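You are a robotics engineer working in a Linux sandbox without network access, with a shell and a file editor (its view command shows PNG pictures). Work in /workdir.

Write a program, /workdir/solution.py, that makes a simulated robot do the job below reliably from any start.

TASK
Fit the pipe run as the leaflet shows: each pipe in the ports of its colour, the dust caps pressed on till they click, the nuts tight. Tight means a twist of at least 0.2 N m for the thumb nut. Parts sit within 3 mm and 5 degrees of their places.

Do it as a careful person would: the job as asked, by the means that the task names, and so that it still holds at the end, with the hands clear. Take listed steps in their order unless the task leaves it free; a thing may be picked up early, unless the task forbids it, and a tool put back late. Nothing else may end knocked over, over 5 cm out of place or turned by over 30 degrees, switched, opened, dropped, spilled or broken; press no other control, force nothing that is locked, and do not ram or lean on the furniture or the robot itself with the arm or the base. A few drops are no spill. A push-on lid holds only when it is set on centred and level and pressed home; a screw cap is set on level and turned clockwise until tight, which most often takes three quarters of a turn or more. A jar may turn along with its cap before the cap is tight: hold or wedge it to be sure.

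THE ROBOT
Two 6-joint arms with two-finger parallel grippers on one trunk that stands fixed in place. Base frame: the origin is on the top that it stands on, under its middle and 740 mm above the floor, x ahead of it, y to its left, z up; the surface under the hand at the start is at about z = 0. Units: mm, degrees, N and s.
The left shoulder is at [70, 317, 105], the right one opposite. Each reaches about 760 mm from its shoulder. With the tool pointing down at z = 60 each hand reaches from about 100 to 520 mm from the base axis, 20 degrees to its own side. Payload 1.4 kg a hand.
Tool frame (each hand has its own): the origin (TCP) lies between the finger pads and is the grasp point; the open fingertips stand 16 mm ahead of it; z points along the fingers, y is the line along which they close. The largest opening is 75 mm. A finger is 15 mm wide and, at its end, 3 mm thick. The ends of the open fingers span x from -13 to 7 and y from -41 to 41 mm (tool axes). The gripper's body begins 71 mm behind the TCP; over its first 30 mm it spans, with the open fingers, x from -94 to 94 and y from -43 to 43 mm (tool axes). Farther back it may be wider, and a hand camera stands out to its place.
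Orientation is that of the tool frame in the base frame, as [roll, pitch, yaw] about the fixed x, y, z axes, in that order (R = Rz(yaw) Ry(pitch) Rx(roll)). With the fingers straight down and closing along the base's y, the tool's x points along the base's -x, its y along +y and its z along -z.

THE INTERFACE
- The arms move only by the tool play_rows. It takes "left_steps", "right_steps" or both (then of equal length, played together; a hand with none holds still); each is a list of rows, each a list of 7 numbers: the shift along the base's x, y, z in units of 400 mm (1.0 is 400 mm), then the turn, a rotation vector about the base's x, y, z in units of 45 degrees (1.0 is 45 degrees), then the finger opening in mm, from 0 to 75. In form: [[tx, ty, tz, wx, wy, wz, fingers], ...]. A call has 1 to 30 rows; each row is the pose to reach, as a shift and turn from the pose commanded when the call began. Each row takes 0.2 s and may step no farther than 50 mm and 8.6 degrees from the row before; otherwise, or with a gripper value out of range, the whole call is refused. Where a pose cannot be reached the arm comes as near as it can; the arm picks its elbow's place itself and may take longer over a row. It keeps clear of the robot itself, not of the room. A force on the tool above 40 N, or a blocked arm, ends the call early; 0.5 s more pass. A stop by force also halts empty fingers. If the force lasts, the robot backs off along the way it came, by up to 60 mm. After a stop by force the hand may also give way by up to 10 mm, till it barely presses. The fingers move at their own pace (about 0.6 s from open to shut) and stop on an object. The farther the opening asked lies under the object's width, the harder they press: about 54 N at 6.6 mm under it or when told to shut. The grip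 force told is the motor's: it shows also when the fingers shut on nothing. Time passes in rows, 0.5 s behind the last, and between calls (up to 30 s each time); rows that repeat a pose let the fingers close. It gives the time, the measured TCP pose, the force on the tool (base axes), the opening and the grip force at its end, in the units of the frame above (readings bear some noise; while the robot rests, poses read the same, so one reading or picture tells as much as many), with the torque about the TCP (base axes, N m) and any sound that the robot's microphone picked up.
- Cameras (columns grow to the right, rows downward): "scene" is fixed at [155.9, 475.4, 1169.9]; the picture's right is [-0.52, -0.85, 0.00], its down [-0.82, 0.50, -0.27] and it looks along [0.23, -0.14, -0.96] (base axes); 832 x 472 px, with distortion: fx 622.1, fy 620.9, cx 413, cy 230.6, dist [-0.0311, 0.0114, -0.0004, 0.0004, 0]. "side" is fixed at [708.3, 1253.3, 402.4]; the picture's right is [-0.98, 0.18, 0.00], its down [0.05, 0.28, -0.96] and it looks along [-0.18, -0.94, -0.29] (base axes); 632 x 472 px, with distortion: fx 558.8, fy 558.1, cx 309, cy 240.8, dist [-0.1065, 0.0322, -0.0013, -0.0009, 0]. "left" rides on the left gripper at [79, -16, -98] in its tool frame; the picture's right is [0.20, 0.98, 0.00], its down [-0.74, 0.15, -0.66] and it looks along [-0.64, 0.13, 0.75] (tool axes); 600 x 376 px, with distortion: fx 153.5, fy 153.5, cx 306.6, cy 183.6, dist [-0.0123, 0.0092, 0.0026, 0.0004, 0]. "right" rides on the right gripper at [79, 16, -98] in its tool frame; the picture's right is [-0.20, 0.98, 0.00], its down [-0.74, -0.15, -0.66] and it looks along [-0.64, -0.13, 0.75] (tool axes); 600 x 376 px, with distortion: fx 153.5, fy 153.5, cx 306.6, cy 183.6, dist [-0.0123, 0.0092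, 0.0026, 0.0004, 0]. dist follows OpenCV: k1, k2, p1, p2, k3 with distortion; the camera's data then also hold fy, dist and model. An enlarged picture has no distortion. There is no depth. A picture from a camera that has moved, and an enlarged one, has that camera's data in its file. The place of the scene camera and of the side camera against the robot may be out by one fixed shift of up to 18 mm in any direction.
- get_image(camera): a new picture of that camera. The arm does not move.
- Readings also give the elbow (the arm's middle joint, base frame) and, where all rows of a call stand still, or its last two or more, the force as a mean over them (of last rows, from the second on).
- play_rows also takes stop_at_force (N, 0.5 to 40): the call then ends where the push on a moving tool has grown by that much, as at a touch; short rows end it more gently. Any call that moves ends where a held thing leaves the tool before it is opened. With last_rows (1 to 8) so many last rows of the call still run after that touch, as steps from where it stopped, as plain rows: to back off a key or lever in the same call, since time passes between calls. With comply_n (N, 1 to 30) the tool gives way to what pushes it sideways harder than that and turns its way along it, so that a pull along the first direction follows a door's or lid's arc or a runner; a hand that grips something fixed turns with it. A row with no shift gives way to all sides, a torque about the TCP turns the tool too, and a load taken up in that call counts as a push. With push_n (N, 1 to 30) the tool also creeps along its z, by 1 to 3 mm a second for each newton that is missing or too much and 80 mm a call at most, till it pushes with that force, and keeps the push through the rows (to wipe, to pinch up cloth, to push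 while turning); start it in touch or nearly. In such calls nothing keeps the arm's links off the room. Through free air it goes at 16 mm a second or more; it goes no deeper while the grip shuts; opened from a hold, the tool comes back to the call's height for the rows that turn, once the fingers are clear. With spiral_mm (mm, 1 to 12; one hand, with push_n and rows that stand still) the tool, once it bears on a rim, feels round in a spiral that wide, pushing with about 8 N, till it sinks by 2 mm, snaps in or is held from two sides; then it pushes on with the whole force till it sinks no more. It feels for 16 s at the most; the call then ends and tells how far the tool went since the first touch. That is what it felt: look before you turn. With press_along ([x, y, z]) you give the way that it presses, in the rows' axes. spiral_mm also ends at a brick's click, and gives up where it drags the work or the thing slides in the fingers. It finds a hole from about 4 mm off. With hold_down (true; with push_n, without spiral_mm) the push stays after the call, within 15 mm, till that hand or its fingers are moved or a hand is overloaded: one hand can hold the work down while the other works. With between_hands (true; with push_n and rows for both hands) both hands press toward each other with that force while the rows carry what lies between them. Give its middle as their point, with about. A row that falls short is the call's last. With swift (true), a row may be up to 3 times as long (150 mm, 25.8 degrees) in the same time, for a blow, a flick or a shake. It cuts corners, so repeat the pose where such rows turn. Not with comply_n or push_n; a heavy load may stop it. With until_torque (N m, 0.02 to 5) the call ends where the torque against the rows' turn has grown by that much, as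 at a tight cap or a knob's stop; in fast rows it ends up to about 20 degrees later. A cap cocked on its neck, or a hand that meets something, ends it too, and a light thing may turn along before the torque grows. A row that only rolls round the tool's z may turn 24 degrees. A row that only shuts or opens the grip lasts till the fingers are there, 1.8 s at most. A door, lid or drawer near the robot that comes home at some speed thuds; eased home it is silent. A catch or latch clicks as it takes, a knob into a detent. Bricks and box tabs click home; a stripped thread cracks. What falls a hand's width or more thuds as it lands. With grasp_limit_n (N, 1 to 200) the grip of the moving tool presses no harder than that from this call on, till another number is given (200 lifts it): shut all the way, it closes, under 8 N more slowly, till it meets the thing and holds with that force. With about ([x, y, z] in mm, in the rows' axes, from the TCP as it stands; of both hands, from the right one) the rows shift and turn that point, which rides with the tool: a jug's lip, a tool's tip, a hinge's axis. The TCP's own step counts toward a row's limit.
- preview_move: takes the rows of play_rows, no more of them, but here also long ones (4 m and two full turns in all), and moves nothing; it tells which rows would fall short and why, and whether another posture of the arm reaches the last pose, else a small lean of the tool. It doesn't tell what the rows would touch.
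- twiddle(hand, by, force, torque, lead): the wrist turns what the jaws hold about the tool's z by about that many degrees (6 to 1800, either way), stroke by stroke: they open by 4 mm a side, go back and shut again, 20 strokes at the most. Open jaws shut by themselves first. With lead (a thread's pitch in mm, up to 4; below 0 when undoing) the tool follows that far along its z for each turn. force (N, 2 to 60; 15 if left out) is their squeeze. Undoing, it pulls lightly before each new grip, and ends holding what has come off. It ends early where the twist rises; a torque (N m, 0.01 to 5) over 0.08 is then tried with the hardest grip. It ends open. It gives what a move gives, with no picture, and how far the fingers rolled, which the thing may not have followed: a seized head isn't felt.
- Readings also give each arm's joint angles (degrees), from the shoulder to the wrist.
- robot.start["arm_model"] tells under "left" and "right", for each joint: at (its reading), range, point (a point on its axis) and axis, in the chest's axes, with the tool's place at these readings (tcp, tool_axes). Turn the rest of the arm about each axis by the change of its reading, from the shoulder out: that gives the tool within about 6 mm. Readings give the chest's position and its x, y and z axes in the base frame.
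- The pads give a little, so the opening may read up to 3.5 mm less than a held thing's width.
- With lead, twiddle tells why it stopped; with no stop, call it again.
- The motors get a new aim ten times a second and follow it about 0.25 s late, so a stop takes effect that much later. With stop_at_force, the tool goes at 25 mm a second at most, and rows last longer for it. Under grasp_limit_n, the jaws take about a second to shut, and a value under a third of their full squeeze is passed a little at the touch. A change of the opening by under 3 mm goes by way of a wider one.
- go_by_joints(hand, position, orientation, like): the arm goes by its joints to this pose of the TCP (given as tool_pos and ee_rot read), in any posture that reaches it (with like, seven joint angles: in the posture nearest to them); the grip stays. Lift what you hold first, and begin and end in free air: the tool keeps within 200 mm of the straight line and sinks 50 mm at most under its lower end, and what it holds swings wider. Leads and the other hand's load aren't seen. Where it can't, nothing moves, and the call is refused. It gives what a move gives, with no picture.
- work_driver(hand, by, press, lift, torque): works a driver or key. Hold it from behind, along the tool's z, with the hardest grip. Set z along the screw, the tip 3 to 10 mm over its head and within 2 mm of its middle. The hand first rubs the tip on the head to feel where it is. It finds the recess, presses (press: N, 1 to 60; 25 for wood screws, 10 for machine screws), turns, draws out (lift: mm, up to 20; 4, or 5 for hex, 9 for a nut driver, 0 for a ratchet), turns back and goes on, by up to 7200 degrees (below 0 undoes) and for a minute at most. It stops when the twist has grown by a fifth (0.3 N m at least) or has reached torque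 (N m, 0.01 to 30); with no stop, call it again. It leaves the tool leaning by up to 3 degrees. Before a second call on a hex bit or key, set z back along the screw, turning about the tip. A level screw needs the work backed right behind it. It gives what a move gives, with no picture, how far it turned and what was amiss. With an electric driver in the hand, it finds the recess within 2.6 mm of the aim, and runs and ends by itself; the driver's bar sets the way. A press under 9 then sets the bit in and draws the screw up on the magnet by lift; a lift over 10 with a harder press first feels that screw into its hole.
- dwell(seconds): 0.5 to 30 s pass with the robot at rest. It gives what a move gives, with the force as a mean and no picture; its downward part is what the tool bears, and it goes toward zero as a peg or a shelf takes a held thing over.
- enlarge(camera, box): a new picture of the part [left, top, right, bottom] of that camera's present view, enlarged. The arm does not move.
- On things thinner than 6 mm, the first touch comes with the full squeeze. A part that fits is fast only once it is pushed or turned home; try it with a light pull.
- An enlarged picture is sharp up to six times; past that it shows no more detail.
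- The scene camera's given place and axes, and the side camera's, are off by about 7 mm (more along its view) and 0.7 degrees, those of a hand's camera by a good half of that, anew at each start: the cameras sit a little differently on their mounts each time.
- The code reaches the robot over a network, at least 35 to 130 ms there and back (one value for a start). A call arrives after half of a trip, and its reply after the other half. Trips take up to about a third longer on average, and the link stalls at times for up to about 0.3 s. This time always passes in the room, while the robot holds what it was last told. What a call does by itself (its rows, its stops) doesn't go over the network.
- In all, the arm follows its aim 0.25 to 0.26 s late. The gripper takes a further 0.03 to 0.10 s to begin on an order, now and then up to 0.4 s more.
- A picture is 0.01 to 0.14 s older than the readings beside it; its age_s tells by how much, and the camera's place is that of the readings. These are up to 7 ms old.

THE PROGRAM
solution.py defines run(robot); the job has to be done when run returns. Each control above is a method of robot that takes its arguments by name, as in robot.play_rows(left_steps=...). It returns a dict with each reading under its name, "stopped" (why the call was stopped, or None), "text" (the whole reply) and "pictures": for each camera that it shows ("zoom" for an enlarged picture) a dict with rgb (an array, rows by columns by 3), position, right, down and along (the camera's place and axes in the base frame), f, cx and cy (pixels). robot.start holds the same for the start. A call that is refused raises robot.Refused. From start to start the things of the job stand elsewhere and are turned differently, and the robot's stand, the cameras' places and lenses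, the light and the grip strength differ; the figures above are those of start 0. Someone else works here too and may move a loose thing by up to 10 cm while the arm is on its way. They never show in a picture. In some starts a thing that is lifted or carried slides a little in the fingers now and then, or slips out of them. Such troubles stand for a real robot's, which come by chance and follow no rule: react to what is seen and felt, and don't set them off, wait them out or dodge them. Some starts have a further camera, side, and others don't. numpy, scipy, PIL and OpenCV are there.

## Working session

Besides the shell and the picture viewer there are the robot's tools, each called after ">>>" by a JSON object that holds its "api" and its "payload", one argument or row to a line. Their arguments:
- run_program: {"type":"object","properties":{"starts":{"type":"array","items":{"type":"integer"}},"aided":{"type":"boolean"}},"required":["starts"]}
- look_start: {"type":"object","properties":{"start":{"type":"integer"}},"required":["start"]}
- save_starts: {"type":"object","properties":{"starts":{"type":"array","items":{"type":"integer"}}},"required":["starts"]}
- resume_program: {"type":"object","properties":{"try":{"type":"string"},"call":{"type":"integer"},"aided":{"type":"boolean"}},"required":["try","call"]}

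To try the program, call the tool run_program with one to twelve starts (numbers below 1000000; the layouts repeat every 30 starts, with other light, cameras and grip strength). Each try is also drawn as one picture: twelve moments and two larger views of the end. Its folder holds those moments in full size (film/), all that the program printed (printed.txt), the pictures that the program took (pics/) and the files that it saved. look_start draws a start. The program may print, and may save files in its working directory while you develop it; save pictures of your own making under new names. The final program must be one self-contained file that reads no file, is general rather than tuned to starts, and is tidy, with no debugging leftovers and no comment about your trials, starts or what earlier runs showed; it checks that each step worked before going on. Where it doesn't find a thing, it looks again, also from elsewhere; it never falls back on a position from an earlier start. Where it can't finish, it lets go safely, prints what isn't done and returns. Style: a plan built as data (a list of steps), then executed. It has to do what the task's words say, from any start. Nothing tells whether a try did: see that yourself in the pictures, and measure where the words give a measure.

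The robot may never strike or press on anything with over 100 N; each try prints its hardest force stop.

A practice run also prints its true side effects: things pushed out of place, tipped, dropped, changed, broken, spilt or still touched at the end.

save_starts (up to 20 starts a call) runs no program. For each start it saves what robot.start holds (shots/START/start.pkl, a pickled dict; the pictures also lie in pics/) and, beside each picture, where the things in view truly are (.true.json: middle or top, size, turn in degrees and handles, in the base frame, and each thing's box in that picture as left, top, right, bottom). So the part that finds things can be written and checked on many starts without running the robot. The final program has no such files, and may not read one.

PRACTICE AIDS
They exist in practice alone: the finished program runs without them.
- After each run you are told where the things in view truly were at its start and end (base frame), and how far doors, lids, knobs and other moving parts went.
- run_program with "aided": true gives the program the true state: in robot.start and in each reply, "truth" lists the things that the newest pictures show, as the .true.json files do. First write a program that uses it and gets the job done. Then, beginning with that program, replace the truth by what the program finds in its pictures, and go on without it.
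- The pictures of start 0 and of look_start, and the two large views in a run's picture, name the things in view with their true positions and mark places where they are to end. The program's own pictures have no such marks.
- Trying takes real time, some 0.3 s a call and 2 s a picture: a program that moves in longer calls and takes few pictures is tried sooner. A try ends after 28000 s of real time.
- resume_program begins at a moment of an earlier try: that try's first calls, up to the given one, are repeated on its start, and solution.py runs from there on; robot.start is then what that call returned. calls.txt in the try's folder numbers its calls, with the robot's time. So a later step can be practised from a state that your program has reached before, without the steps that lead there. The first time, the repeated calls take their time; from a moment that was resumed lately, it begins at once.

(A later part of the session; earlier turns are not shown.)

```bash
cd /workdir && cat src/a_geom.py src/b_vision.py
```

```text
import itertools
from functools import lru_cache

import cv2
import numpy as np
from scipy import ndimage
from scipy.optimize import least_squares
from scipy.sparse.csgraph import dijkstra
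from scipy.spatial import ConvexHull
from scipy.spatial.transform import Rotation

UP = np.array([0.0, 0.0, 1.0])


# ---------------------------------------------------------------- geometry

def unit(v):
    v = np.asarray(v, float)
    return v / np.maximum(np.linalg.norm(v, axis=-1, keepdims=True), 1e-9)


def turn(vector):
    """Rotation matrix of a rotation vector in degrees."""
    return cv2.Rodrigues(np.radians(np.asarray(vector, float)))[0]


def turn_of(R):
    """Rotation vector of a rotation matrix, in degrees."""
    return Rotation.from_matrix(R).as_rotvec(degrees=True)


def pose(p=(0, 0, 0), R=None):
    T = np.eye(4)
    T[:3, 3] = p
    if R is not None:
        T[:3, :3] = R
    return T


def flat_pose(x, y, z, yaw):
    return pose((x, y, z), turn((0, 0, yaw)))


def inv(T):
    return pose(-T[:3, :3].T @ T[:3, 3], T[:3, :3].T)


def place(T, points):
    return np.asarray(points, float) @ T[:3, :3].T + T[:3, 3]


def nudge(d):
    """The pose of a small shift (mm) and turn (degrees)."""
    return pose(d[:3], turn(d[3:6]))


def nudge_of(T):
    return np.r_[T[:3, 3], turn_of(T[:3, :3])]


def shifted(T, by):
    """The pose moved in the frame that it is given in."""
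    return pose(by) @ T


def backed(T, by):
    """The tool's pose, or each of a stack of them, drawn back along its fingers."""
    return T @ pose((0, 0, -by))


def raised(T, by):
    return shifted(T, by * UP)


def yaw_of(T):
    return np.degrees(np.arctan2(T[1, 0], T[0, 0]))


def tilt_of(T):
    return np.degrees(np.arccos(np.clip(T[2, 2], -1, 1)))


def wrap(angle, period=360.0):
    return (angle + period / 2) % period - period / 2


# ---------------------------------------------------------------- the arms' kinematics

SIDE = {"left": 1.0, "right": -1.0}
UPPER_ARM, FOREARM, FOREARM_BEND, WRIST_LINK = 264.0, 252.24, 13.76, 74.0
SHOULDER_OUT, SHOULDER_UP, MOTOR_OUT = 20.0, 105.0, 58.0
TCP_FROM_WRIST = np.array([44.0, 0.0, 166.3])
TOOL_DOWN = np.diag([-1.0, 1.0, -1.0])
JOINT_LOW = np.array([-148.0, -88.0, 2.0, -88.0, -88.0, -118.0])
JOINT_HIGH = np.array([148.0, 118.0, 175.0, 88.0, 88.0, 118.0])


def arm_foot(hand):
    return np.array([60.0, 300.0 * SIDE[hand], 0.0])


def joints_of(hand, reading):
    """Six joint angles with the same sense for both arms."""
    a, s = reading, -SIDE[hand]
    return np.array([s * a[0], a[1], a[3], a[4], s * (90.0 - a[5]), -s * a[6]])


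def chain(hand, q):
    """The tool's pose, and each joint's place and axis."""
    R = turn((0, 0, q[0]))
    side = R[:, 1]
    shoulder = arm_foot(hand) + R @ (SHOULDER_OUT, 0.0, SHOULDER_UP)
    elbow = shoulder + R @ turn((0, q[1], 0)) @ (0.0, 0.0, UPPER_ARM)
    knuckle = elbow + R @ turn((0, q[1] + q[2] - FOREARM_BEND, 0)) @ (0.0, 0.0, FOREARM)
    R = R @ turn((0, q[1] + q[2] + q[3] - 180.0, 0))
    wrist = knuckle - WRIST_LINK * R[:, 2]
    swing = R[:, 0]
    R = R @ turn((q[4], 0, 0))
    roll = R[:, 2]
    R = R @ turn((0, 0, q[5])) @ TOOL_DOWN
    places = np.array([arm_foot(hand), shoulder, elbow, knuckle, wrist, wrist])
    return pose(wrist + R @ TCP_FROM_WRIST, R), places, np.array([UP, side, side, side, swing, roll])


def forward(hand, q):
    return chain(hand, q)[0]


def inverse(hand, T):
    """Joint angles for one tool pose or a stack of them, elbow up; not a number where the arm is too short."""
    R = T[..., :3, :3] @ TOOL_DOWN
    w = T[..., :3, 3] - T[..., :3, :3] @ TCP_FROM_WRIST - arm_foot(hand)
    base = np.arctan2(w[..., 1], w[..., 0])
    c, s = np.cos(base)[..., None], np.sin(base)[..., None]
    ahead, side = c * R[..., 0, :] + s * R[..., 1, :], c * R[..., 1, :] - s * R[..., 0, :]
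    swing, roll = np.arcsin(np.clip(-side[..., 2], -1, 1)), np.arctan2(side[..., 0], side[..., 1])
    pitch = np.arctan2(ahead[..., 2], R[..., 2, 2])
    out = np.hypot(w[..., 0], w[..., 1]) + WRIST_LINK * np.sin(pitch) - SHOULDER_OUT
    up = w[..., 2] + WRIST_LINK * np.cos(pitch) - SHOULDER_UP
    cosine = (out ** 2 + up ** 2 - UPPER_ARM ** 2 - FOREARM ** 2) / (2 * UPPER_ARM * FOREARM)
    bend = np.arccos(np.where(np.abs(cosine) > 1, np.nan, cosine))
    lean = np.arctan2(out, up) - np.arctan2(FOREARM * np.sin(bend), UPPER_ARM + FOREARM * cosine)
    elbow = bend + np.radians(FOREARM_BEND)
    return np.degrees(np.stack([base, lean, elbow, pitch + np.pi - lean - elbow, swing, roll], -1))


def joint_room(q):
    """Degrees left to the nearest limit, a straight elbow or a wrist swung right over; -99 where out of reach."""
    return np.nan_to_num(np.minimum(q - JOINT_LOW - (0, 0, 20, 0, 10, 0), JOINT_HIGH - q - (0, 0, 0, 0, 10, 0)).min(-1), nan=-99)


def weight_torques(q):
    """About what the arm's own weight loads each joint with, in N m."""
    lean, forearm = np.radians(q[..., 1]), np.radians(q[..., 1] + q[..., 2] - FOREARM_BEND)
    pitch, swing = np.radians(q[..., 1] + q[..., 2] + q[..., 3] - 180), np.radians(q[..., 4])
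    wrist = -(1.0 + 0.6 * np.cos(swing)) * np.sin(pitch)
    elbow = wrist + 5.1 * np.sin(forearm)
    return np.stack([0 * lean, elbow + 7.9 * np.sin(lean), elbow, wrist, -0.6 * np.sin(swing) * np.cos(pitch), 0 * lean], -1)


def jacobian(hand, q):
    """Shift (mm) and turn (degrees) of the tool, in base axes, for one degree of each joint."""
    T, places, axes = chain(hand, q)
    return np.vstack([np.radians(np.cross(axes, T[:3, 3] - places)).T, axes.T])


# ---------------------------------------------------------------- pictures

TABLE_RGB = np.array([196.0, 154.0, 112.0])


def colour_features(rgb):
    """Lightness and two opponent colours, in which contrast depends little on the light."""
    root = np.log(np.asarray(rgb, np.float32) + np.float32(25.0))
    r, g, b = root[..., 0], root[..., 1], root[..., 2]
    return np.stack([(r + g + b) / 3, 1.5 * (r - g), 1.2 * ((r + g) / 2 - b)], -1).astype(np.float32)


def likeness(rgb, colour):
    """How nearly each pixel has this colour, from 0 to 1. A colour far from the bench's counts in shade and glare too."""
    features, colour, best = colour_features(rgb), np.asarray(colour, float), 0.0
    vivid = np.ptp(colour) > 70 and np.linalg.norm((colour_features(colour) - colour_features(TABLE_RGB))[1:]) > 0.5
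    for shade in (colour, 0.55 * colour, 0.8 * colour + 60) if vivid else (colour,):
        wanted = colour_features(shade)
        chroma = min(0.075 + 0.2 * np.linalg.norm(wanted[1:]), 0.5 * np.linalg.norm((wanted - colour_features(TABLE_RGB))[1:]))
        off = (features - wanted) / np.float32([0.27, chroma, chroma])
        best = np.maximum(best, np.exp(-0.25 * (off ** 2).sum(-1) ** 2))
    return best


class Picture:
    def __init__(self, data):
        self.rgb = np.asarray(data["rgb"])
        self.size = np.array(self.rgb.shape[1::-1])
        self.focal = np.array([data["f"], data.get("fy", data["f"])])
        self.centre = np.array([data["cx"], data["cy"]]) - 0.5
        self.dist = np.asarray(data.get("dist", np.zeros(5)), float)
        axes = np.array([data["right"], data["down"], data["along"]]).T
        self.given = pose(data["position"], Rotation.from_matrix(axes).as_matrix())
        self.features = colour_features(self.rgb)
        self.slopes = {}

    def pixels(self, points):
        """Pixels of points in the camera's frame; far outside for those out of view."""
        depth = points[..., 2]
        x, y = points[..., 0] / np.maximum(depth, 1e-3), points[..., 1] / np.maximum(depth, 1e-3)
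        r2 = x * x + y * y
        if self.dist.any():
            k1, k2, p1, p2, k3 = self.dist
            s = np.minimum(r2, 7.0)
            gain = 1 + s * (k1 + s * (k2 + s * k3))
            x, y = x * gain + 2 * p1 * x * y + p2 * (s + 2 * x * x), y * gain + p1 * (s + 2 * y * y) + 2 * p2 * x * y
        uv = np.stack([x, y], -1) * self.focal + self.centre
        return np.where(((depth > 1) & (r2 < 9))[..., None], uv, -1e4)

    def rays(self, uv):
        K = np.array([[self.focal[0], 0, self.centre[0]], [0, self.focal[1], self.centre[1]], [0, 0, 1]])
        xy = cv2.undistortPoints(np.asarray(uv, float).reshape(-1, 1, 2), K, self.dist).reshape(-1, 2)
        return np.c_[xy, np.ones(len(xy))]

    def inside(self, uv, margin=2.0):
        return ((uv >= margin) & (uv <= self.size - 1 - margin)).all(-1)

    def white_gain(self):
        """The gain that gives the bench's wood its usual colour, or None where too little of it shows."""
        rgb = self.rgb[::4, ::4].reshape(-1, 3) + 1.0
        warm, deep = rgb[:, 0] / rgb[:, 1], rgb[:, 1] / rgb[:, 2]
        wood = (warm > 1.12) & (warm < 1.48) & (deep > 1.18) & (deep < 1.7) & (rgb[:, 0] > 90)
        return TABLE_RGB / np.median(rgb[wood], 0) if wood.mean() > 0.12 else None

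    def uncovered(self, camera, scene):
        """A mask of the pixels on which none of a list of (solids, pose) shows."""
        mask = np.ones(self.rgb.shape[:2], np.float32)
        for solids, T in scene:
            view = inv(camera) @ T
            for solid in solids:
                uv = self.pixels(place(view, solid.outline(inv(view)[:3, 3])[0]))
                uv = uv[uv[:, 0] > -9e3]
                if len(uv) > 2:
                    cv2.fillConvexPoly(mask, cv2.convexHull(uv.round().astype(np.int32)), 0)
        return cv2.erode(mask, np.ones((3, 3)))

    def slope(self, blur):
        """Gradients of the features, scaled so that a sharp step reads as its height."""
        blur = 1.2 * 1.5 ** round(np.log(max(blur, 1.2) / 1.2) / np.log(1.5))
        if blur not in self.slopes:
            soft = cv2.GaussianBlur(self.features, (0, 0), blur)
            gain = 2.5 * np.hypot(blur, 1.0) / 8
            self.slopes[blur] = [cv2.Sobel(soft, cv2.CV_32F, a, 1 - a, scale=gain) for a in (1, 0)]
        return self.slopes[blur]


def sample(image, uv):
    """The image's values at an array of pixels that has two leading axes."""
    uv = uv.astype(np.float32)
    return cv2.remap(image, uv[..., 0], uv[..., 1], cv2.INTER_LINEAR, borderMode=cv2.BORDER_CONSTANT)


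# ---------------------------------------------------------------- solids

class Solid:
    """A convex piece of one colour. Its edges count in a fit by their trust, which may vary along them.

    rough is how far the real edges may lie from the model's; shade how much darker its sides look than its top."""

    def __init__(self, colour, trust, rough=0.6, shade=0.28):
        self.colour, self.rough, self.shade = colour, rough, shade
        self.trust = trust if callable(trust) else lambda points: np.full(len(points), float(trust))


class Hull(Solid):
    def __init__(self, corners, colour=None, trust=0.0):
        super().__init__(colour, trust)
        self.corners = np.asarray(corners, float)
        hull = ConvexHull(self.corners)
        self.planes = np.unique(hull.equations.round(6), axis=0)
        self.middle = self.corners.mean(0)
        self.reach = np.linalg.norm(self.corners - self.middle, axis=1).max()
        on = np.abs(self.corners @ self.planes[:, :3].T + self.planes[:, 3]) < 1e-3
        points, tangents = [], []
        for i, j in zip(*np.nonzero(np.triu(on.astype(int) @ on.T >= 2, 1))):
            a, b = self.corners[i], self.corners[j]
            count = max(int(np.linalg.norm(b - a) / 1.5), 1)
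            points.append(a + np.outer((np.arange(count) + 0.5) / count, b - a))
            tangents.append(np.tile(unit(b - a), (count, 1)))
        self.edges = np.vstack(points), np.vstack(tangents)

    def outline(self, eye):
        return self.edges

    def hit(self, eye, rays):
        """How far along each ray it is met, and the normal there."""
        speed = rays @ self.planes[:, :3].T
        with np.errstate(divide="ignore", invalid="ignore"):
            t = -(self.planes[:, :3] @ eye + self.planes[:, 3]) / speed
        entry = np.where(speed < 0, t, -np.inf)
        near, far = entry.max(1), np.where(speed >= 0, t, np.inf).min(1)
        return np.where((near < far) & (near > 0), near, np.inf), self.planes[entry.argmax(1), :3]

    def bounds(self):
        """Pose, half sizes and roundness of the box or cylinder that stands for it as an obstacle."""
        low, high = self.corners.min(0), self.corners.max(0)
        return pose((low + high) / 2), (high - low) / 2, False


def box(xs, ys, zs, colour=None, trust=0.0):
    return Hull([(x, y, z) for x in xs for y in ys for z in zs], colour, trust)


class Rod(Solid):
    """A cylinder from a to b. Only the listed ends (0 for a, 1 for b) show a rim."""

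    def __init__(self, a, b, radius, colour=None, trust=0.0, rims=(0, 1), **finish):
        super().__init__(colour, trust, **finish)
        self.a, self.b, self.radius, self.rims = np.asarray(a, float), np.asarray(b, float), radius, rims
        self.length, self.axis = np.linalg.norm(self.b - self.a), unit(self.b - self.a)
        self.middle, self.reach = (self.a + self.b) / 2, np.hypot(radius, self.length / 2)

    def outline(self, eye):
        away = eye - self.a - self.axis * ((eye - self.a) @ self.axis) + 1e-6
        u = unit(away)
        v = np.cross(self.axis, u)
        angle = np.linspace(0, 2 * np.pi, int(max(24, 6 * self.radius)), endpoint=False)[:, None]
        points = [(self.a, self.b)[end] + self.radius * (u * np.cos(angle) + v * np.sin(angle)) for end in self.rims]
        tangents = [v * np.cos(angle) - u * np.sin(angle) for _ in self.rims]
        cosine = min(self.radius / np.linalg.norm(away), 1.0)
        along = self.a + np.outer(np.arange(0.75, self.length - 0.5, 1.0), self.axis)
        for sign in (-1, 1):
            points.append(along + self.radius * (u * cosine + sign * v * np.sqrt(1 - cosine ** 2)))
            tangents.append(np.tile(self.axis, (len(along), 1)))
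        return np.vstack(points), np.vstack(tangents)

    def hit(self, eye, rays):
        start, speed = (eye - self.a) @ self.axis, rays @ self.axis
        o, d = eye - self.a - start * self.axis, rays - np.outer(speed, self.axis)
        a, b = (d * d).sum(1) + 1e-12, d @ o
        square = b * b - a * (o @ o - self.radius ** 2)
        root = np.sqrt(np.maximum(square, 0))
        ends = (np.array([[0.0], [self.length]]) - start) / np.where(np.abs(speed) < 1e-9, 1e-9, speed)
        wall = (-b - root) / a
        near, far = np.maximum(wall, ends.min(0)), np.minimum((-b + root) / a, ends.max(0))
        normal = np.where((wall > ends.min(0))[:, None], (o + d * wall[:, None]) / self.radius,
                          -np.sign(speed)[:, None] * self.axis)
        return np.where((square > 0) & (near < far) & (near > 0), near, np.inf), normal

    def bounds(self):
        across = unit(np.cross(self.axis, np.eye(3)[np.abs(self.axis).argmin()]))
        axes = np.c_[across, np.cross(self.axis, across), self.axis]
        return pose(self.middle, axes), np.array([self.radius, self.radius, self.length / 2]), True


def post(x, y, low, high, radius, colour=None, trust=0.0, rims=(0, 1), **finish):
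    return Rod((x, y, low), (x, y, high), radius, colour, trust, rims, **finish)


def cast(scene, eye, rays):
    """Distance and expected colour (not a number where unknown) along unit rays into a list of (solids, pose)."""
    with np.errstate(divide="ignore"):
        depth = np.where(rays[:, 2] < 0, -eye[2] / rays[:, 2], np.inf)
    rgb = np.where(np.isfinite(depth)[:, None], TABLE_RGB, np.nan)
    for solids, T in scene:
        local_eye, local_rays = place(inv(T), eye), rays @ T[:3, :3]
        for solid in solids:
            to = solid.middle - local_eye
            near = np.nonzero(to @ to - (local_rays @ to) ** 2 < solid.reach ** 2)[0]
            if len(near):
                t, normal = solid.hit(local_eye, local_rays[near])
                first = t < depth[near]
                depth[near[first]] = t[first]
                light = 1 - solid.shade * (1 - normal[first] @ T[2, :3])
                rgb[near[first]] = np.nan if solid.colour is None else np.outer(light, solid.colour)
    return depth, rgb


# ---------------------------------------------------------------- fitting a model to pictures

class View:
    """A picture with its camera's pose and all else that is known to be before it, as a list of (solids, pose)."""

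    def __init__(self, picture, camera, others):
        self.picture, self.camera, self.others = picture, camera, others


class Edges:
    """The edges of a body that one picture should show, with the contrast expected across each."""

    def __init__(self, view, solids, T, spacing=5.0):
        picture, eye, others = view.picture, view.camera[:3, 3], view.others
        self.picture, self.view = picture, inv(view.camera)
        parts = [(s, *s.outline(place(inv(T), eye))) for s in solids]
        points, tangents = np.vstack([p[1] for p in parts]), np.vstack([p[2] for p in parts])
        trust = np.concatenate([p[0].trust(p[1]) for p in parts])
        rough = np.concatenate([np.full(len(p[1]), p[0].rough) for p in parts])
        uv = picture.pixels(place(self.view @ T, points))
        keep = (trust > 0) & picture.inside(uv, 3)
        points, tangents, trust, rough, uv = points[keep], tangents[keep], trust[keep], rough[keep], uv[keep]
        world = place(T, points)
        distance = np.linalg.norm(world - eye, axis=1)
        rays = (world - eye) / distance[:, None]
        along = unit(picture.pixels(place(self.view @ T, points + 0.05 * tangents)) - uv)
        normal = np.c_[along[:, 1], -along[:, 0]]
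        across = unit(np.cross(tangents @ T[:3, :3].T, rays))
        across *= np.sign(((picture.pixels(place(self.view, world + 0.05 * across)) - uv) * normal).sum(1))[:, None]
        gap = np.maximum(0.6, 1.2 * distance / picture.focal[0])[:, None]
        scene = [(solids, T)] + list(others)
        beside = np.vstack([unit(world + k * across - eye) for k in (-0.03, 0.03, -gap, gap)])
        depth, colour = cast(scene, eye, beside)
        depth, colour = depth.reshape(4, -1), colour_features(colour).reshape(4, -1, 3)
        seen = depth[:2].max(0) > distance - 0.6
        seen &= np.abs(((tangents @ T[:3, :3].T) * rays).sum(1)) < 0.97
        hidden = cast(others, eye, np.vstack([unit(world + k * across - eye) for k in (-2 * gap, 2 * gap)]))[0]
        seen &= hidden.reshape(2, -1).min(0) > distance - 12
        contrast = colour[3] - colour[2]
        strength = np.linalg.norm(contrast, axis=1)
        seen &= ~(strength < 0.08)
        index = np.nonzero(seen)[0]
        cell = np.c_[uv[index] // spacing, np.round(2 * np.abs(normal[index, 0]))]
        index = index[np.unique(cell, axis=0, return_index=True)[1]] if len(index) else index
        self.points, self.normal, self.known = points[index], normal[index], np.isfinite(strength[index])
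        self.contrast = np.nan_to_num(unit(contrast[index])).astype(np.float32)
        self.trust = trust[index] * np.where(self.known, np.clip(np.nan_to_num(strength[index]) / 0.4, 0.3, 1), 0.5)
        self.rough = rough[index] * picture.focal[0] / distance[index]
        self.finest = max(1.5, np.median(self.rough)) if len(index) else 1.5

    def project(self, T):
        """Pixels of the edge points, and how they move with a nudge of the body in its own frame."""
        M = self.view @ T
        uv = self.picture.pixels(place(M, self.points))
        moves = [(self.picture.pixels(place(M @ step, self.points)) - uv) / 0.01 for step in SMALL_NUDGES]
        return uv, np.clip(np.stack(moves, -1), -500, 500)

    def response(self, uv, blur, rows=slice(None)):
        """How strongly the picture shows each expected edge at these pixels (edges by candidates)."""
        gx, gy = self.picture.slope(blur)
        n = self.normal[rows, None, :].astype(np.float32)
        sx, sy = sample(gx, uv), sample(gy, uv)
        g, lateral = sx * n[..., :1] + sy * n[..., 1:], sx * n[..., 1:] - sy * n[..., :1]
        size = np.linalg.norm(g, axis=-1)
        signed = (g * self.contrast[rows, None, :]).sum(-1)
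        value = np.where(self.known[rows, None], signed - 0.3 * (size - np.abs(signed)), size)
        return np.maximum(value - 0.5 * np.linalg.norm(lateral, axis=-1), 0)


SMALL_NUDGES = [nudge(0.01 * row) for row in np.eye(6)]


def firmness(response):
    return response ** 2 / (response ** 2 + 0.12 ** 2)


class Fit:
    def __init__(self, T, info, support, count):
        self.pose, self.info, self.support, self.count = T, info, support, count


def coarse_search(edges, T, root, keep):
    """The few nudges within about three sigmas at which the pictures show the edges best."""
    views = [(e, *e.project(T)) for e in edges]
    A = np.vstack([(J @ root).reshape(-1, 6) for _, _, J in views])
    _, spread, directions = np.linalg.svd(A / np.sqrt(len(A) / 2), full_matrices=False)
    step = max(1.5, spread[0] / 4, (spread[:3].prod() / 25) ** (1 / 3), spread[3] / 1.5)
    axes = [np.arange(-int(3 * s / step), int(3 * s / step) + 1) * step / s for s in spread[:3]]
    grid = np.stack(np.meshgrid(*axes, indexing="ij"), -1)
    nudges = grid.reshape(-1, 3) @ directions[:3] @ root.T
    score, weight = np.zeros(len(nudges)), 0.0
    stride = max(1, len(A) // 500)
    for e, uv, J in views:
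        rows = slice(None, None, stride)
        found = e.response(uv[rows, None, :] + np.einsum("nik,ck->nci", J[rows], nudges), 0.7 * step, rows)
        score += e.trust[rows] @ (found / (found + 0.25))
        weight += e.trust[rows].sum()
    score = score.reshape(grid.shape[:3]) / weight * (1 - 0.012 * (grid ** 2).sum(-1))
    peaks = np.nonzero((score == ndimage.maximum_filter(score, 3)).ravel() & (score.ravel() >= 0.7 * score.max()))[0]
    return nudges[peaks[np.argsort(-score.ravel()[peaks])[:keep]]], step


def refine(edges, T, guess, prior, reach):
    """Draws the model's edges onto the nearest ones in the pictures, looking ever less far (in pixels) for them."""
    for _ in range(12):
        H, b, support, weight = np.zeros((6, 6)), np.zeros(6), 0.0, 0.0
        for e in edges:
            width = max(reach, e.finest)
            offsets = np.linspace(-2.5, 2.5, 21) * width
            uv, J = e.project(T)
            found = e.response(uv[:, None, :] + e.normal[:, None, :] * offsets[:, None], width / 2)
            peak = (found[:, 1:-1] >= found[:, :-2]) & (found[:, 1:-1] > found[:, 2:])
            merit = peak * found[:, 1:-1] / (found[:, 1:-1] + 0.25) * np.exp(-0.25 * (offsets[1:-1] / width) ** 2)
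            k, rows = merit.argmax(1) + 1, np.arange(len(uv))
            low, top, high = found[rows, k - 1], found[rows, k], found[rows, k + 1]
            miss = offsets[k] + 0.25 * width * np.clip(0.5 * (high - low) / (2 * top - low - high + 1e-6), -1, 1)
            w = e.trust * firmness(top) * (merit.max(1) > 0) / (1 + (miss / (0.8 * width)) ** 2) ** 2
            row = np.einsum("ni,nik->nk", e.normal, J)
            precision = w / (1.0 + e.rough ** 2) / max(1.0, 0.75 * width / e.finest)
            H += row.T @ (row * precision[:, None])
            b += row.T @ (precision * miss)
            support, weight = support + w.sum(), weight + e.trust.sum()
        step = np.linalg.solve(H + prior, b - prior @ nudge_of(inv(guess) @ T))
        T = T @ nudge(step)
        if reach <= 1.5 and step @ H @ step < 0.05:
            break
        reach *= 0.7
    return Fit(T, H, support / weight, weight)


def fit_body(views, solids, guess, spread, tries=3, spacing=5.0, start=None):
    """A body's pose from some views. spread is the guess's covariance, as a nudge in its own frame.

    With start, a pose that already lies about right in the pictures, there is no search."""
    def visible(T):
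        edges = [Edges(view, solids, T, spacing) for view in views]
        return [e for e in edges if len(e.points) > 3]

    def merit(fit):
        off = nudge_of(inv(guess) @ fit.pose)
        return fit.support * min(1.0, fit.count / 15) - 0.004 * off @ prior @ off

    edges, prior = visible(guess if start is None else start), np.linalg.inv(spread)
    if not edges:
        return Fit(guess, np.zeros((6, 6)), 0.0, 0.0)
    if start is not None:
        return refine(edges, start, guess, prior, 3.0)
    starts, step = coarse_search(edges, guess, np.linalg.cholesky(spread), tries)
    fits = []
    for first in starts:
        fit = refine(edges, guess @ nudge(first), guess, prior, 1.5 * step)
        again = visible(fit.pose)
        fits.append(refine(again, fit.pose, guess, prior, 2.0) if again else fit)
    return max(fits, key=merit)


def fit_details(views, details, body, T):
    """How well the views show some details of a body that has this pose, where the rest of it does not hide them."""
    views = [View(view.picture, view.camera, view.others + [([s for s in body if s not in details], T)]) for view in views]
    return fit_body(views, details, T, spread_of(0.3, 0.3, 0.3, 0.3, 0.3, 0.3), start=T)


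def spread_of(*sigmas):
    return np.diag(np.square(np.asarray(sigmas, float)))


def carry_over(T):
    """Turns a nudge in the frame T into the same motion as a nudge in the frame that T is given in."""
    R, (x, y, z) = T[:3, :3], np.radians(T[:3, 3])
    return np.block([[R, np.array([[0, -z, y], [z, 0, -x], [-y, x, 0]]) @ R], [np.zeros((3, 3)), R]])


# ---------------------------------------------------------------- finding a coloured shape on the bench

def match_pattern(pictures, masks, camera, gain, kind, count):
    """Up to count upright poses at which the kind's colour shows within its outline and not around it, best first."""
    inner, outer, step = kind.inner, kind.outer, kind.grain
    ticks = np.arange(-720.0, 720.0, step)
    x, y = np.meshgrid(ticks + camera[0, 3], ticks + camera[1, 3])
    level = place(inv(camera), np.stack([x, y, 0 * x + kind.sight], -1))
    plan = np.max([sample(likeness(p.rgb * gain, kind.colour) * mask, p.pixels(level)) for p, mask in zip(pictures, masks)], 0)
    seeds = np.argwhere(cv2.dilate(plan, np.ones((5, 5)))[::2, ::2] > 0.5)[:, ::-1] * 2.0
    if not len(seeds):
        return []
    seeds = seeds[::1 + len(seeds) // 8000]
    yaws = np.arange(0.0, 180.0, 180.0 if kind.round else 4.0)
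    plan, scores = cv2.blur(plan, (2, 2)), []
    for yaw in yaws:
        R = turn((0, 0, yaw))[:2, :2] / step
        within, around = (sample(plan, seeds[:, None] + 0.5 + points @ R.T).mean(1) for points in (inner, outer))
        scores.append(within - 0.8 * around)
    best, score, found = np.argmax(scores, 0), np.max(scores, 0), []
    while len(found) < count and score.max() > 0.3:
        k = score.argmax()
        T = flat_pose(*(seeds[k] * step + ticks[0] + camera[:2, 3]), kind.stand, yaws[best[k]])
        found.append(T)
        offset = np.abs((seeds - seeds[k]) * step @ T[:2, :2])
        score[(offset < np.abs(outer).max(0)).all(1)] = 0
    return found
```

```bash
cd /workdir && cat src/c_models.py src/d_world.py
```

```text
# ---------------------------------------------------------------- what the things look like

RGB = {"red": (190, 68, 62), "yellow": (216, 180, 54), "blue": (62, 87, 156), "green": (60, 132, 76),
       "purple": (123, 74, 146), "grey": (122, 120, 119), "plate": (136, 149, 84), "dark": (50, 50, 50),
       "black": (62, 59, 58), "brown": (134, 88, 58), "cream": (218, 208, 182), "cap": (190, 56, 52),
       "nut": (190, 185, 180), "brass": (130, 92, 40), "finger": (55, 53, 50), "tray": (203, 197, 186),
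       "paper": (225, 218, 200), "steel": (130, 130, 130)}

PLATE_TOP, PORT_TOP, PORT_FLOOR, NIPPLE_TOP, PEDESTAL_TOP, STUD_TOP = 13.0, 34.0, 19.0, 46.3, 40.0, 107.5
PORTS = {"red": (105.0, -30.0), "yellow": (105.0, 0.0), "blue": (105.0, 30.0),
         "green": (148.0, -15.0), "purple": (148.0, 15.0)}
NIPPLE, STUD = (148.0, 61.0), (45.0, 56.0)
BLOCK_HEIGHT = {"black": 18.0, "brown": 24.0, "cream": 16.0}
LOWER_GROOVES, UPPER_GROOVES = (-30.0, 0.0, 30.0), (-15.0, 15.0)
GROOVES = {"black": ((), LOWER_GROOVES), "brown": (LOWER_GROOVES, UPPER_GROOVES), "cream": (UPPER_GROOVES, ())}
PIPE_RADIUS, BEND = 6.0, 18.0
SIDE_ROOM, LET_GO = 7.0, 4.5
RESCUE_COST, SPRAWL_COST = 7.0, 60.0


def base_solids():
    solids = [box((-180, 180), (-95, 95), (0, PLATE_TOP), RGB["plate"], lambda p: 0.5 * (p[:, 2] > PLATE_TOP - 0.1))]
    for end in (-1, 1):
        solids.append(box((end * 88, end * 168), (-78, 78), (PLATE_TOP, PORT_TOP), RGB["grey"],
                          lambda p: 1.0 * (p[:, 2] > PLATE_TOP + 0.1)))
        solids.append(box((end * 34, end * 56), (-68, 68), (PLATE_TOP, PEDESTAL_TOP), RGB["plate"],
                          lambda p: 0.5 * (p[:, 2] > PLATE_TOP + 0.1)))
        for colour, (x, y) in PORTS.items():
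            solids.append(post(end * x, y, PORT_TOP, PORT_TOP + 0.3, 12.0, RGB[colour], 2.0, rims=(1,)))
            solids.append(post(end * x, y, PORT_TOP, PORT_TOP + 0.35, 6.8, RGB["dark"], 1.0, rims=(1,)))
        for side in (-1, 1):
            solids.append(post(end * NIPPLE[0], side * NIPPLE[1], PORT_TOP, NIPPLE_TOP, 6.0, RGB["brass"],
                               lambda p: 0.7 * (p[:, 2] < NIPPLE_TOP - 3), (0,)))
            solids.append(post(end * STUD[0], side * STUD[1], PEDESTAL_TOP, STUD_TOP, 4.0, None, 0.5, ()))
    return solids


def block_solids(colour):
    """The long side runs along x, with the origin in the middle of the underside."""
    height = BLOCK_HEIGHT[colour]

    def trust(p):
        grooved = np.zeros(len(p), bool)
        for level, grooves in zip((0.0, height), GROOVES[colour]):
            for x in grooves:
                grooved |= (np.abs(p[:, 0] - x) < 7) & (np.abs(p[:, 2] - level) < 0.1)
        return np.where(grooved, 0.0, np.where(p[:, 2] < 0.1, 0.6, 1.0))
    holes = [post(x, 0, height - 1, height + 0.05, 4.6, 0.45 * np.array(RGB[colour]), 1.5, (1,)) for x in (-STUD[1], STUD[1])]
    return [box((-68, 68), (-11, 11), (0, height), RGB[colour], trust)] + holes


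class Groove(Hull):
    """The outline of a half-round groove across a block's face at this level, which looks up (1) or down (-1)."""

    def __init__(self, x, level, facing):
        arc = [(x + 6.2 * np.cos(a), level - facing * (6.2 * np.sin(a) - 0.05)) for a in np.linspace(0, np.pi, 6)]
        super().__init__([(u, y, z) for u, z in arc for y in (-11.05, 11.05)], None,
                         lambda p: 1.5 * ((np.abs(p[:, 2] - level) > 0.1) | (np.abs(p[:, 1]) < 11)))


def pipe_height(colour):
    return 39.0 if PORTS[colour][0] < 120 else 63.0


def pipe_bands(colour):
    half = PORTS[colour][0]
    return np.array([(-half + 20, -half + 44), (-26, 26), (half - 44, half - 20)])


def pipe_solids(colour):
    """The bar runs along x, with the origin in the middle of its axis and the legs below."""
    half, height = PORTS[colour][0], pipe_height(colour)
    marks = np.r_[BEND - half, pipe_bands(colour).ravel(), half - BEND]
    solids = []
    for k in range(7):
        band = k % 2 == 1
        solids.append(Rod((marks[k], 0, 0), (marks[k + 1], 0, 0), PIPE_RADIUS - 0.1,
                          RGB[colour] if band else None, 1.5 if band else 0.8, (0, 1) if band else ()))
    for end in (-1, 1):
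        arc = [(end * (half - BEND + BEND * np.sin(a)), 0, BEND * (np.cos(a) - 1)) for a in np.linspace(0, np.pi / 2, 5)]
        solids += [Rod(a, b, PIPE_RADIUS, None, 0.8, ()) for a, b in zip(arc, arc[1:])]
        solids.append(post(end * half, 0, -height, -BEND, PIPE_RADIUS, None, 1.2, (0,)))
    return solids


def cap_solids():
    return [post(0, 0, 0, 17.5, 8.82, RGB["cap"], 1.0, rough=0.3, shade=0.0)]


def nut_solids():
    """The lobed wheel counts as a rough cylinder. The collar under it never shows from above."""
    return [post(0, 0, 5, 20, 13.0, RGB["steel"], lambda p: np.where(p[:, 2] > 19.9, 1.0, 0.45), rough=0.9, shade=0.1),
            post(0, 0, 19, 20.05, 4.35, RGB["dark"], 2.0, (1,), rough=0.4), post(0, 0, 0, 5, 9.0)]


# Cuts through a finger: tool z, x of its back edge, and y of its inner and outer face beyond half the opening.
FINGER = np.array([(16.0, -4.4, 0.0, 2.75), (14.0, -6.4, 0.0, 3.1), (-11.2, -29.6, 0.7, 7.45),
                   (-46.0, -57.4, 3.1, 22.0), (-58.0, -94.0, 3.5, 28.0)])
FINGER_FRONT = 7.0


@lru_cache(64)
def gripper_solids(opening):
    """The fingers and the gripper's body in the tool's frame."""
    solids = [box((-94, 12), (-55, 55), (-90, -58), RGB["finger"]), post(-44, 0, -170, -90, 34, RGB["finger"])]
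    for side in (-1, 1):
        for cuts in (FINGER[:3], FINGER[2:4], FINGER[3:]):
            corners = [(x, side * (y + opening / 2), z) for z, back, *faces in cuts for x in (back, FINGER_FRONT) for y in faces]
            solids.append(Hull(corners, RGB["finger"], lambda p: 1.0 * (p[:, 2] > 0) + 0.5 * (p[:, 2] > -10) + 0.3 * (p[:, 2] > -35)))
    return solids


def gripper_balls(hand, opening):
    """Balls (x, y, z, radius) on the fingers, the gripper's body and its camera, in the tool's frame."""
    balls = []
    for z in np.r_[16:-12:-4, -12:-59:-7.5]:
        back, inner, outer = (np.interp(-z, -FINGER[:, 0], FINGER[:, k]) for k in (1, 2, 3))
        cut = [(x, outer) for x in np.linspace(back, FINGER_FRONT, 2 + int((FINGER_FRONT - back) / 7))]
        cut += [(back, inner), (FINGER_FRONT, inner)]
        balls += [(x, side * (y + opening / 2), z, 0.5 + max(0.0, -z) / 25) for x, y in cut for side in (-1, 1)]
    wide = max(36.0, opening / 2 + 19)
    balls += [(x, y, -68, 10) for x in np.linspace(-87, 5, 9) for y in np.linspace(-wide, wide, 7)]
    balls += [(x, y, -84, 10) for x in (-87, -56, -26, 5) for y in (-36, 36)]
    balls += [(-44, 0, z, 38) for z in (-108, -138)] + [(x, -16 * SIDE[hand], -116, 12) for x in (15, 35, 55)]
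    return np.array(balls + [(86, -17 * SIDE[hand], -106, 26)], float)


def camera_mount(hand):
    s = SIDE[hand]
    axes = np.array([[0.203 * s, -0.7385, -0.6431], [0.9792, 0.153 * s, 0.1332 * s], [0.0, -0.6567, 0.7541]])
    return pose((78.7, -16.3 * s, -98.4), Rotation.from_matrix(axes).as_matrix())


def lattice(xs, ys):
    return np.array([(x, y) for x in xs for y in ys], float)


def ring(radius, count=12):
    angles = np.linspace(0, 2 * np.pi, count, endpoint=False)
    return radius * np.c_[np.cos(angles), np.sin(angles)]


def grip(x, z, lean=0.0, roll=0.0, pad=9.0):
    """The tool's pose with this point of a part between its pads, leaning about the closing line and the part's x."""
    return pose((x, 0, z), turn((roll, 0, 0)) @ turn((0, lean, 0)) @ TOOL_DOWN) @ pose((0, 0, -pad))


def deep_grips(level, beyond, places, leans, roll=0.0):
    """Grips whose fingertips reach this far beyond the line along the part at this level, with a cost for each."""
    grips = []
    for lean in leans:
        corners = place(grip(0, 0, lean), [(FINGER_FRONT, 0, 16), (FINGER[0, 1], 0, 16)])
        grips += [(pose(level * UP, turn((roll, 0, 0))) @ grip(x, -corners[:, 2].min() - beyond, lean), abs(lean) / 8 + abs(x) / 20)
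                  for x in places]
    return grips


class Grips:
    """Ways to hold a part where it is this wide, with the fingers coming this far apart from it.

    Each is the tool's pose in the part's frame and a cost, to which extra is added."""

    def __init__(self, width, room, grips, extra=0.0):
        self.width, self.opening = width, width + 2 * room
        self.poses, self.costs = np.array([T for T, _ in grips]), np.array([cost + extra for _, cost in grips])


class Kind:
    """A sort of thing: its solids and the pattern by which it is spotted from above.

    The pattern is seen at the height sight: the colour shows at the points inner and not at the points outer.
    stand is the height of its origin when it stands upright, and hinge the axis about which it falls over."""

    def __init__(self, name, solids, colour=None, inner=(), outer=(), sight=0.0, grain=2.5, stand=0.0, shades=(1.0,), is_round=False):
        self.name, self.solids, self.colour, self.shades = name, solids, colour, shades
        self.inner, self.outer, self.sight, self.grain, self.stand = inner, outer, sight, grain, stand
        self.round, self.hinge = is_round, np.eye(3)[int(is_round)]
        self.turns = np.array([flat_pose(0, 0, 0, yaw) for yaw in range(0, 360, 10 if is_round else 180)])
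        ends = np.array([place(T, [-half, half]) for T, half, _ in (solid.bounds() for solid in solids)]).reshape(-1, 3)
        self.low, self.high = ends.min(0), ends.max(0)

    def around(self, T, slack):
        """Points all over the box that holds a thing of this kind at this pose, with this much room to spare."""
        xs, ys, zs = (np.linspace(a - slack, b + slack, n) for a, b, n in zip(self.low, self.high, (9, 5, 2)))
        return place(T, [(x, y, z) for x in xs for y in ys for z in zs])

    def lifted(self, T, pattern):
        """Where the points of a pattern lie on a thing at this pose."""
        return place(T, np.c_[pattern, np.full(len(pattern), self.sight - self.stand)])

    def level_frame(self, T):
        """The level frame at a thing's origin in which it tilts about its hinge only."""
        x, y, _ = T[:3, :3] @ self.hinge
        return flat_pose(*T[:3, 3], np.degrees(np.arctan2(y, x)) - 90 * self.round)

    def lying(self, T, spread):
        """A spread given in that level frame, as one in the frame of the thing, whose spin is of no account if it is round."""
        M = carry_over(inv(T) @ self.level_frame(T))
        M[5] *= 0.005 if self.round else 1.0
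        return M @ spread @ M.T


class PartKind(Kind):
    """A sort of part, with how it is handled.

    tips are the points that lead the way into its seat, and balls stand for its bulk. Its colour covers about area
    around the height middle, and marks are what tells which way up it is. The first family of grips is the usual one,
    and the others are for a part that has fallen or is hemmed in. Let go at one of the tilts, it ends upright; at one of
    the sprawls, on its side."""

    def __init__(self, *looks, tips, balls, middle, area, marks, families, tilts, sprawls, **more):
        super().__init__(*looks, **more)
        self.tips, self.balls, self.middle = np.array(tips, float), np.array(balls, float), middle * UP
        self.area, self.marks, self.families = area, marks, families
        self.grips, self.width = families[0], families[0].width
        self.square = (np.abs(self.grips.poses[:, 2, 1]) < 0.01) | (self.stand > 0)
        self.rim = np.vstack([solid.outline(np.array([0.0, 500.0, 500.0]))[0] for solid in self.solids])[::3]
        drops = [(T, sign * tilt, 4 + tilt / 8 if tilt else 0.0) for T in self.turns for tilt in tilts for sign in (1, -1)[:1 + (tilt > 0)]]
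        drops += [(flat_pose(0, 0, 0, yaw), sign * tilt, SPRAWL_COST + abs(tilt - 90) / 8)
                  for yaw in (0, 180) for tilt in sprawls for sign in (1, -1)]
        self.drops = np.array([raised(self.grounded(T @ pose(R=turn(tilt * self.hinge))), min(3.5, abs(wrap(tilt, 90)) / 8) - self.stand)
                               for T, tilt, _ in drops])
        self.drop_costs = np.array([cost for _, _, cost in drops])

    def grounded(self, T):
        """The pose, raised or lowered until the part touches the bench."""
        return raised(T, -place(T, self.rim)[:, 2].min())

    def tipped(self, T):
        """The pose flat on the bench that lies nearest to this one."""
        level = self.level_frame(T)[:3, :3]
        R = level @ turn(90 * np.round(turn_of(level.T @ T[:3, :3]) @ self.hinge / 90) * self.hinge)
        return self.grounded(pose(place(T, self.middle) - R @ self.middle, R))


def round_kind(name, solids, *looks, width, tips_up, middle, pad, **more):
    usual = Grips(width, SIDE_ROOM, deep_grips(tips_up, 0, [0], range(-44, 41, 4)))
    anyhow = Grips(width, LET_GO, [(grip(0, middle, lean, pad=pad), 0.0) for lean in range(-180, 180, 6)], RESCUE_COST)
    return PartKind(name, solids, *looks, tips=[(0, 0, 0)], middle=middle, families=[usual, anyhow], sprawls=(90, 75, 105),
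                    is_round=True, **more)


def cap_kind():
    return round_kind("dust cap", cap_solids(), RGB["cap"], np.vstack([ring(2, 4), ring(5, 6)]), ring(24), 10.0,
                      width=18.0, tips_up=4.5, middle=8.75, pad=12.5, balls=[(0, 0, 9, 12)], area=250.0, tilts=(0, 12, 24),
                      marks=[post(0, 0, -0.05, 1, 6.3, 0.45 * np.array(RGB["cap"]), 2.0, (0,), rough=0.4, shade=0.0)])


def nut_kind():
    marks = [post(0, 0, 0, 5, 9.05, None, 1.5, (0,)), post(0, 0, -0.05, 1, 4.35, RGB["dark"], 1.0, (0,), rough=0.4)]
    return round_kind("thumb nut", nut_solids(), RGB["nut"], ring(9), ring(29), 17.0, shades=(1.0, 0.7, 0.45), marks=marks,
                      width=26.0, tips_up=5.0, middle=12.5, pad=11.0, balls=[(0, 0, 12, 15)], area=450.0, tilts=(0, 8, 15))


def block_kind(colour):
    height, along = BLOCK_HEIGHT[colour], np.linspace(-60, 60, 13)
    outer = np.vstack([lattice(along, (-27, 27)), lattice((-84, 84), (-6, -3, 0, 3, 6))])
    usual = deep_grips(10.0 if height > 20 else 4.5, 0, (0, -16, 16, -32, 32), range(-44, 41, 4))
    for roll in (-24, -16, -8, -1, 1, 8, 16, 24):
        askew = deep_grips(max(height - 14, 4 + abs(roll) / 4), 0, (0, -28, 28, -56, 56), range(-32, 41, 8), roll)
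        usual += [(T, cost + abs(roll) / 3) for T, cost in askew]
    families = [Grips(22.0, SIDE_ROOM, usual)]
    for width, depth, rolls in ((22.0, height, (0, 180)), (height, 22.0, (-90, 90))):
        grips = [each for roll in rolls for each in deep_grips(height / 2, 9.5 - depth / 2, (-45, 45), range(-32, 33, 8), roll)]
        families.append(Grips(width, LET_GO, grips, RESCUE_COST))
    marks = [post(x, 0, -0.05, 1, 4.6, 0.45 * np.array(RGB[colour]), 1.5, (0,)) for x in (-STUD[1], STUD[1])]
    for level, grooves in zip((0.0, height), GROOVES[colour]):
        marks += [Groove(x, level, np.sign(level - 1)) for x in grooves]
    return PartKind(colour + " block", block_solids(colour), RGB[colour], lattice(along, (-5, 5)), outer, 0.6 * height,
                    tips=[(-STUD[1], 0, 0), (STUD[1], 0, 0)], middle=height / 2, area=2200.0, marks=marks, families=families,
                    balls=[(x, y, z, 3) for x in np.linspace(-65, 65, 12) for y in (-8, 8) for z in (3, height - 3)],
                    tilts=(0, 28, 34), sprawls=(90, 62, 118))


def pipe_kind(colour):
    half, height, solids = PORTS[colour][0], pipe_height(colour), pipe_solids(colour)
    bands = np.concatenate([np.linspace(a + 4, b - 4, 6) for a, b in pipe_bands(colour)])
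    outer = np.vstack([lattice(bands, (-16, 16)), lattice((-42, -36, 36, 42), (-1, 0, 1))])
    balls = [(x, 0, 0, 7) for x in np.linspace(-half + 8, half - 8, 25)]
    balls += [(x, 0, z, 7) for x in (-half, half) for z in np.linspace(7 - height, -10, 6)]
    places = (-21, -8, -66, 8, -82) if half < 120 else (-78, -92, -21, -108, -124)
    usual = [(grip(x, 0, lean, roll, 7.0), k + abs(lean) / 10 + abs(roll) / 12) for k, x in enumerate(places)
             for lean in range(-32, 41, 8) for roll in range(-80, 81, 8)]
    anyhow = [each for roll in range(-180, 180, 5) for each in deep_grips(0, 3.8, (0, -0.35 * half, -0.7 * half), range(-24, 25, 12), roll)]
    families = [Grips(2 * PIPE_RADIUS, SIDE_ROOM, usual), Grips(2 * PIPE_RADIUS, LET_GO, anyhow, RESCUE_COST)]
    return PartKind(colour + " pipe", solids, RGB[colour], lattice(bands, (0,)), outer, height + 3, stand=height,
                    tips=[(-half, 0, -height), (half, 0, -height)], balls=balls, middle=0.0, area=1200.0, marks=solids[7:],
                    families=families, tilts=(0, 2.5), sprawls=(90, 60, 75, 105, 120, 133))


KINDS = {"cap": cap_kind(), "nut": nut_kind(), **{c: block_kind(c) for c in BLOCK_HEIGHT}, **{c: pipe_kind(c) for c in PORTS}}
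FIXTURE = Kind("base plate", base_solids(), RGB["plate"],
               np.vstack([lattice((-70, -20, 0, 20, 70), (-75, -40, 0, 40, 75)), lattice((-165, -130, 130, 165), (-87, 87))]),
               np.vstack([lattice((-135, 135), (-45, 0, 45)), lattice((-140, -50, 50, 140), (-122, 122)), lattice((-205, 205), (-50, 50))]),
               PLATE_TOP + 4, 5.0)

# The workplace as it is laid out around the base plate, whose y points to the leaflet and the wall behind it.
TRAY = Kind("tray", [box((-92.5, 92.5), (-162, 162), (0, 16), RGB["tray"], lambda p: 1.0 * (p[:, 2] > 0.1))])
LEAFLET = Kind("leaflet", [box((-210, 210), (0, 3), (0, 297), RGB["paper"], 1.0), box((-205, 205), (4, 120), (40, 285))])
ROOM = Kind("room", [box((-1500, 1500), (392, 500), (0, 1200)), box((-1500, 1500), (365, 400), (380, 1200)),
                     box((740, 1400), (-110, 400), (0, 70)), box((870, 1400), (175, 400), (0, 280)),
                     box((-1400, -700), (-200, 400), (0, 110))])
TRAY_PLACE, LEAFLET_PLACE = pose((-315, 35, 0)), pose((0, 182, 5), turn((-30.5, 0, 0)))
BENCH_AREA = lattice(np.arange(-580, 721, 20), np.arange(-320, 371, 20))


# ---------------------------------------------------------------- what is known of the scene

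# What lies between an arm's readings and the truth, with the usual value and spread of each term.
FOOT, ZEROS, SAG, TIP, MOUNT, LOCAL = slice(0, 6), slice(6, 11), slice(11, 14), slice(14, 17), slice(17, 23), slice(23, 29)
ARM_TERMS = np.array([3, -3, -3, -0.15, -1, 0, 0, 0.3, 0, 0, 0, 0.055, 0.03, 0.3, -1, 0, -2, 1, 0, 3] + [0] * 9, float)
ARM_SPREAD = np.array([9, 5, 3.5, 0.4, 0.6, 0.5, 0.8, 0.8, 3, 2, 3.5, 0.03, 0.06, 0.15, 1.5, 1.5, 1.5,
                       5, 5, 5, 0.35, 0.35, 0.35, 1.0, 1.0, 1.0, 0.25, 0.25, 0.25])


def joint_errors(q, terms):
    shoulder, elbow, wrist = terms[SAG]
    return np.r_[0, terms[ZEROS]] + weight_torques(q) * (0, shoulder, elbow, wrist, wrist, 0)


def arm_ends(hand, terms):
    """The poses that go before and behind the nominal chain."""
    foot = arm_foot(hand)
    return pose(foot) @ nudge(terms[FOOT]) @ pose(-foot), pose(terms[TIP]) @ nudge(terms[LOCAL])


class Thing:
    """Its pose is given in its parent: an arm's tool, another thing, or the bench for None.

    A part that has been examined from all round may lie any way up."""

    def __init__(self, kind, T, parent=None):
        self.kind, self.pose, self.parent = kind, T, parent
        self.slot, self.fitted, self.examined = None, False, False

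    def where(self):
        return self.pose if self.parent is None else self.parent.where() @ self.pose


class Scene:
    """Keeps the things' poses and the arms' calibration, as one Kalman filter over all that the hand cameras see."""

    def __init__(self, arms):
        self.arms, self.things = arms, []
        for k, arm in enumerate(arms):
            arm.slot = slice(k * len(ARM_TERMS), (k + 1) * len(ARM_TERMS))
        self.cover = np.diag(np.tile(ARM_SPREAD ** 2, len(arms)))

    def put(self, thing, T, parent, spread):
        """Adds the thing, or forgets what was known of it, and gives it this pose."""
        if thing.slot is None:
            thing.slot = slice(len(self.cover), len(self.cover) + 6)
            self.cover = np.pad(self.cover, (0, 6))
        if thing not in self.things:
            self.things.append(thing)
        thing.pose, thing.parent = T, parent
        self.cover[thing.slot, :] = self.cover[:, thing.slot] = 0
        self.cover[thing.slot, thing.slot] = spread
        return thing

    def loosen(self, thing, spread):
        self.cover[thing.slot, thing.slot] += spread

    def drop(self, thing):
        self.things.remove(thing)
        if thing.slot.stop == len(self.cover):
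            self.cover, thing.slot = self.cover[:-6, :-6].copy(), None

    def drift(self, arm):
        """The part of the calibration that holds only nearby fades with the way gone since the last look."""
        gone = nudge_of(inv(arm.last_look) @ arm.where())
        keep = 0.95 * np.exp(-np.linalg.norm(gone[:3]) / 120 - np.linalg.norm(gone[3:]) / 25)
        local = np.arange(len(self.cover))[arm.slot][LOCAL]
        arm.terms[LOCAL] *= keep
        self.cover[local, :] *= keep
        self.cover[:, local] *= keep
        self.cover[local, local] += (1 - keep ** 2) * ARM_SPREAD[LOCAL] ** 2
        arm.last_look = arm.where()

    def sensitivity(self, arm, thing):
        """How the thing seems nudged, as this arm's camera sees it, by an error in each term of the filter."""
        H, back = np.zeros((6, len(self.cover))), inv(thing.where()) @ arm.camera()
        owners = [thing]
        while owners[-1].parent is not None:
            owners.append(owners[-1].parent)
        for owner in owners:
            if isinstance(owner, Thing) and owner.slot is not None:
                H[:, owner.slot] = carry_over(inv(thing.where()) @ owner.where())
        for moved in self.arms:
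            if moved is arm or moved in owners:
                for k in range(len(ARM_TERMS)):
                    moved.terms[k] += 0.01
                    H[:, moved.slot.start + k] = nudge_of(back @ inv(arm.camera()) @ thing.where()) / 0.01
                    moved.terms[k] -= 0.01
        return H

    def in_view(self, arm, but=None):
        """All else that is known, as a list of (solids, pose)."""
        others = [(t.kind.solids, t.where()) for t in self.things if t is not but and t.kind is not ROOM]
        return others + self.robot_solids(arm) * (but is None or but.kind.name != "fingers")

    def robot_solids(self, arm, q=None):
        """The whole robot as a list of (solids, pose), with this arm at the readings q if they are given."""
        return [(POLE, np.eye(4))] + [part for each in self.arms for part in each.solids(q if each is arm else None)]

    def view(self, arm, picture, but=None):
        return View(picture, arm.camera(), self.in_view(arm, but))

    def measure(self, arm, thing, picture, start=None):
        H = self.sensitivity(arm, thing)
        spread = H @ self.cover @ H.T + spread_of(0.02, 0.02, 0.02, 0.005, 0.005, 0.005)
        fit = fit_body([self.view(arm, picture, thing)], thing.kind.solids, thing.where(), spread, start=start)
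        fit.sensitivity, fit.spread = H, spread
        return fit

    def accept(self, arm, thing, fit):
        seen = inv(arm.camera()) @ fit.pose
        gain = self.cover @ fit.sensitivity.T @ np.linalg.inv(fit.spread)
        for _ in range(3):
            change = gain @ nudge_of(inv(thing.where()) @ arm.camera() @ seen)
            for each in self.arms:
                each.terms += change[each.slot]
            for each in self.things:
                each.pose = each.pose @ nudge(change[each.slot])
        left = np.linalg.inv(np.linalg.inv(fit.spread) + 0.3 * fit.info)
        self.cover -= gain @ (fit.spread - left) @ gain.T
        self.cover = (self.cover + self.cover.T) / 2
```

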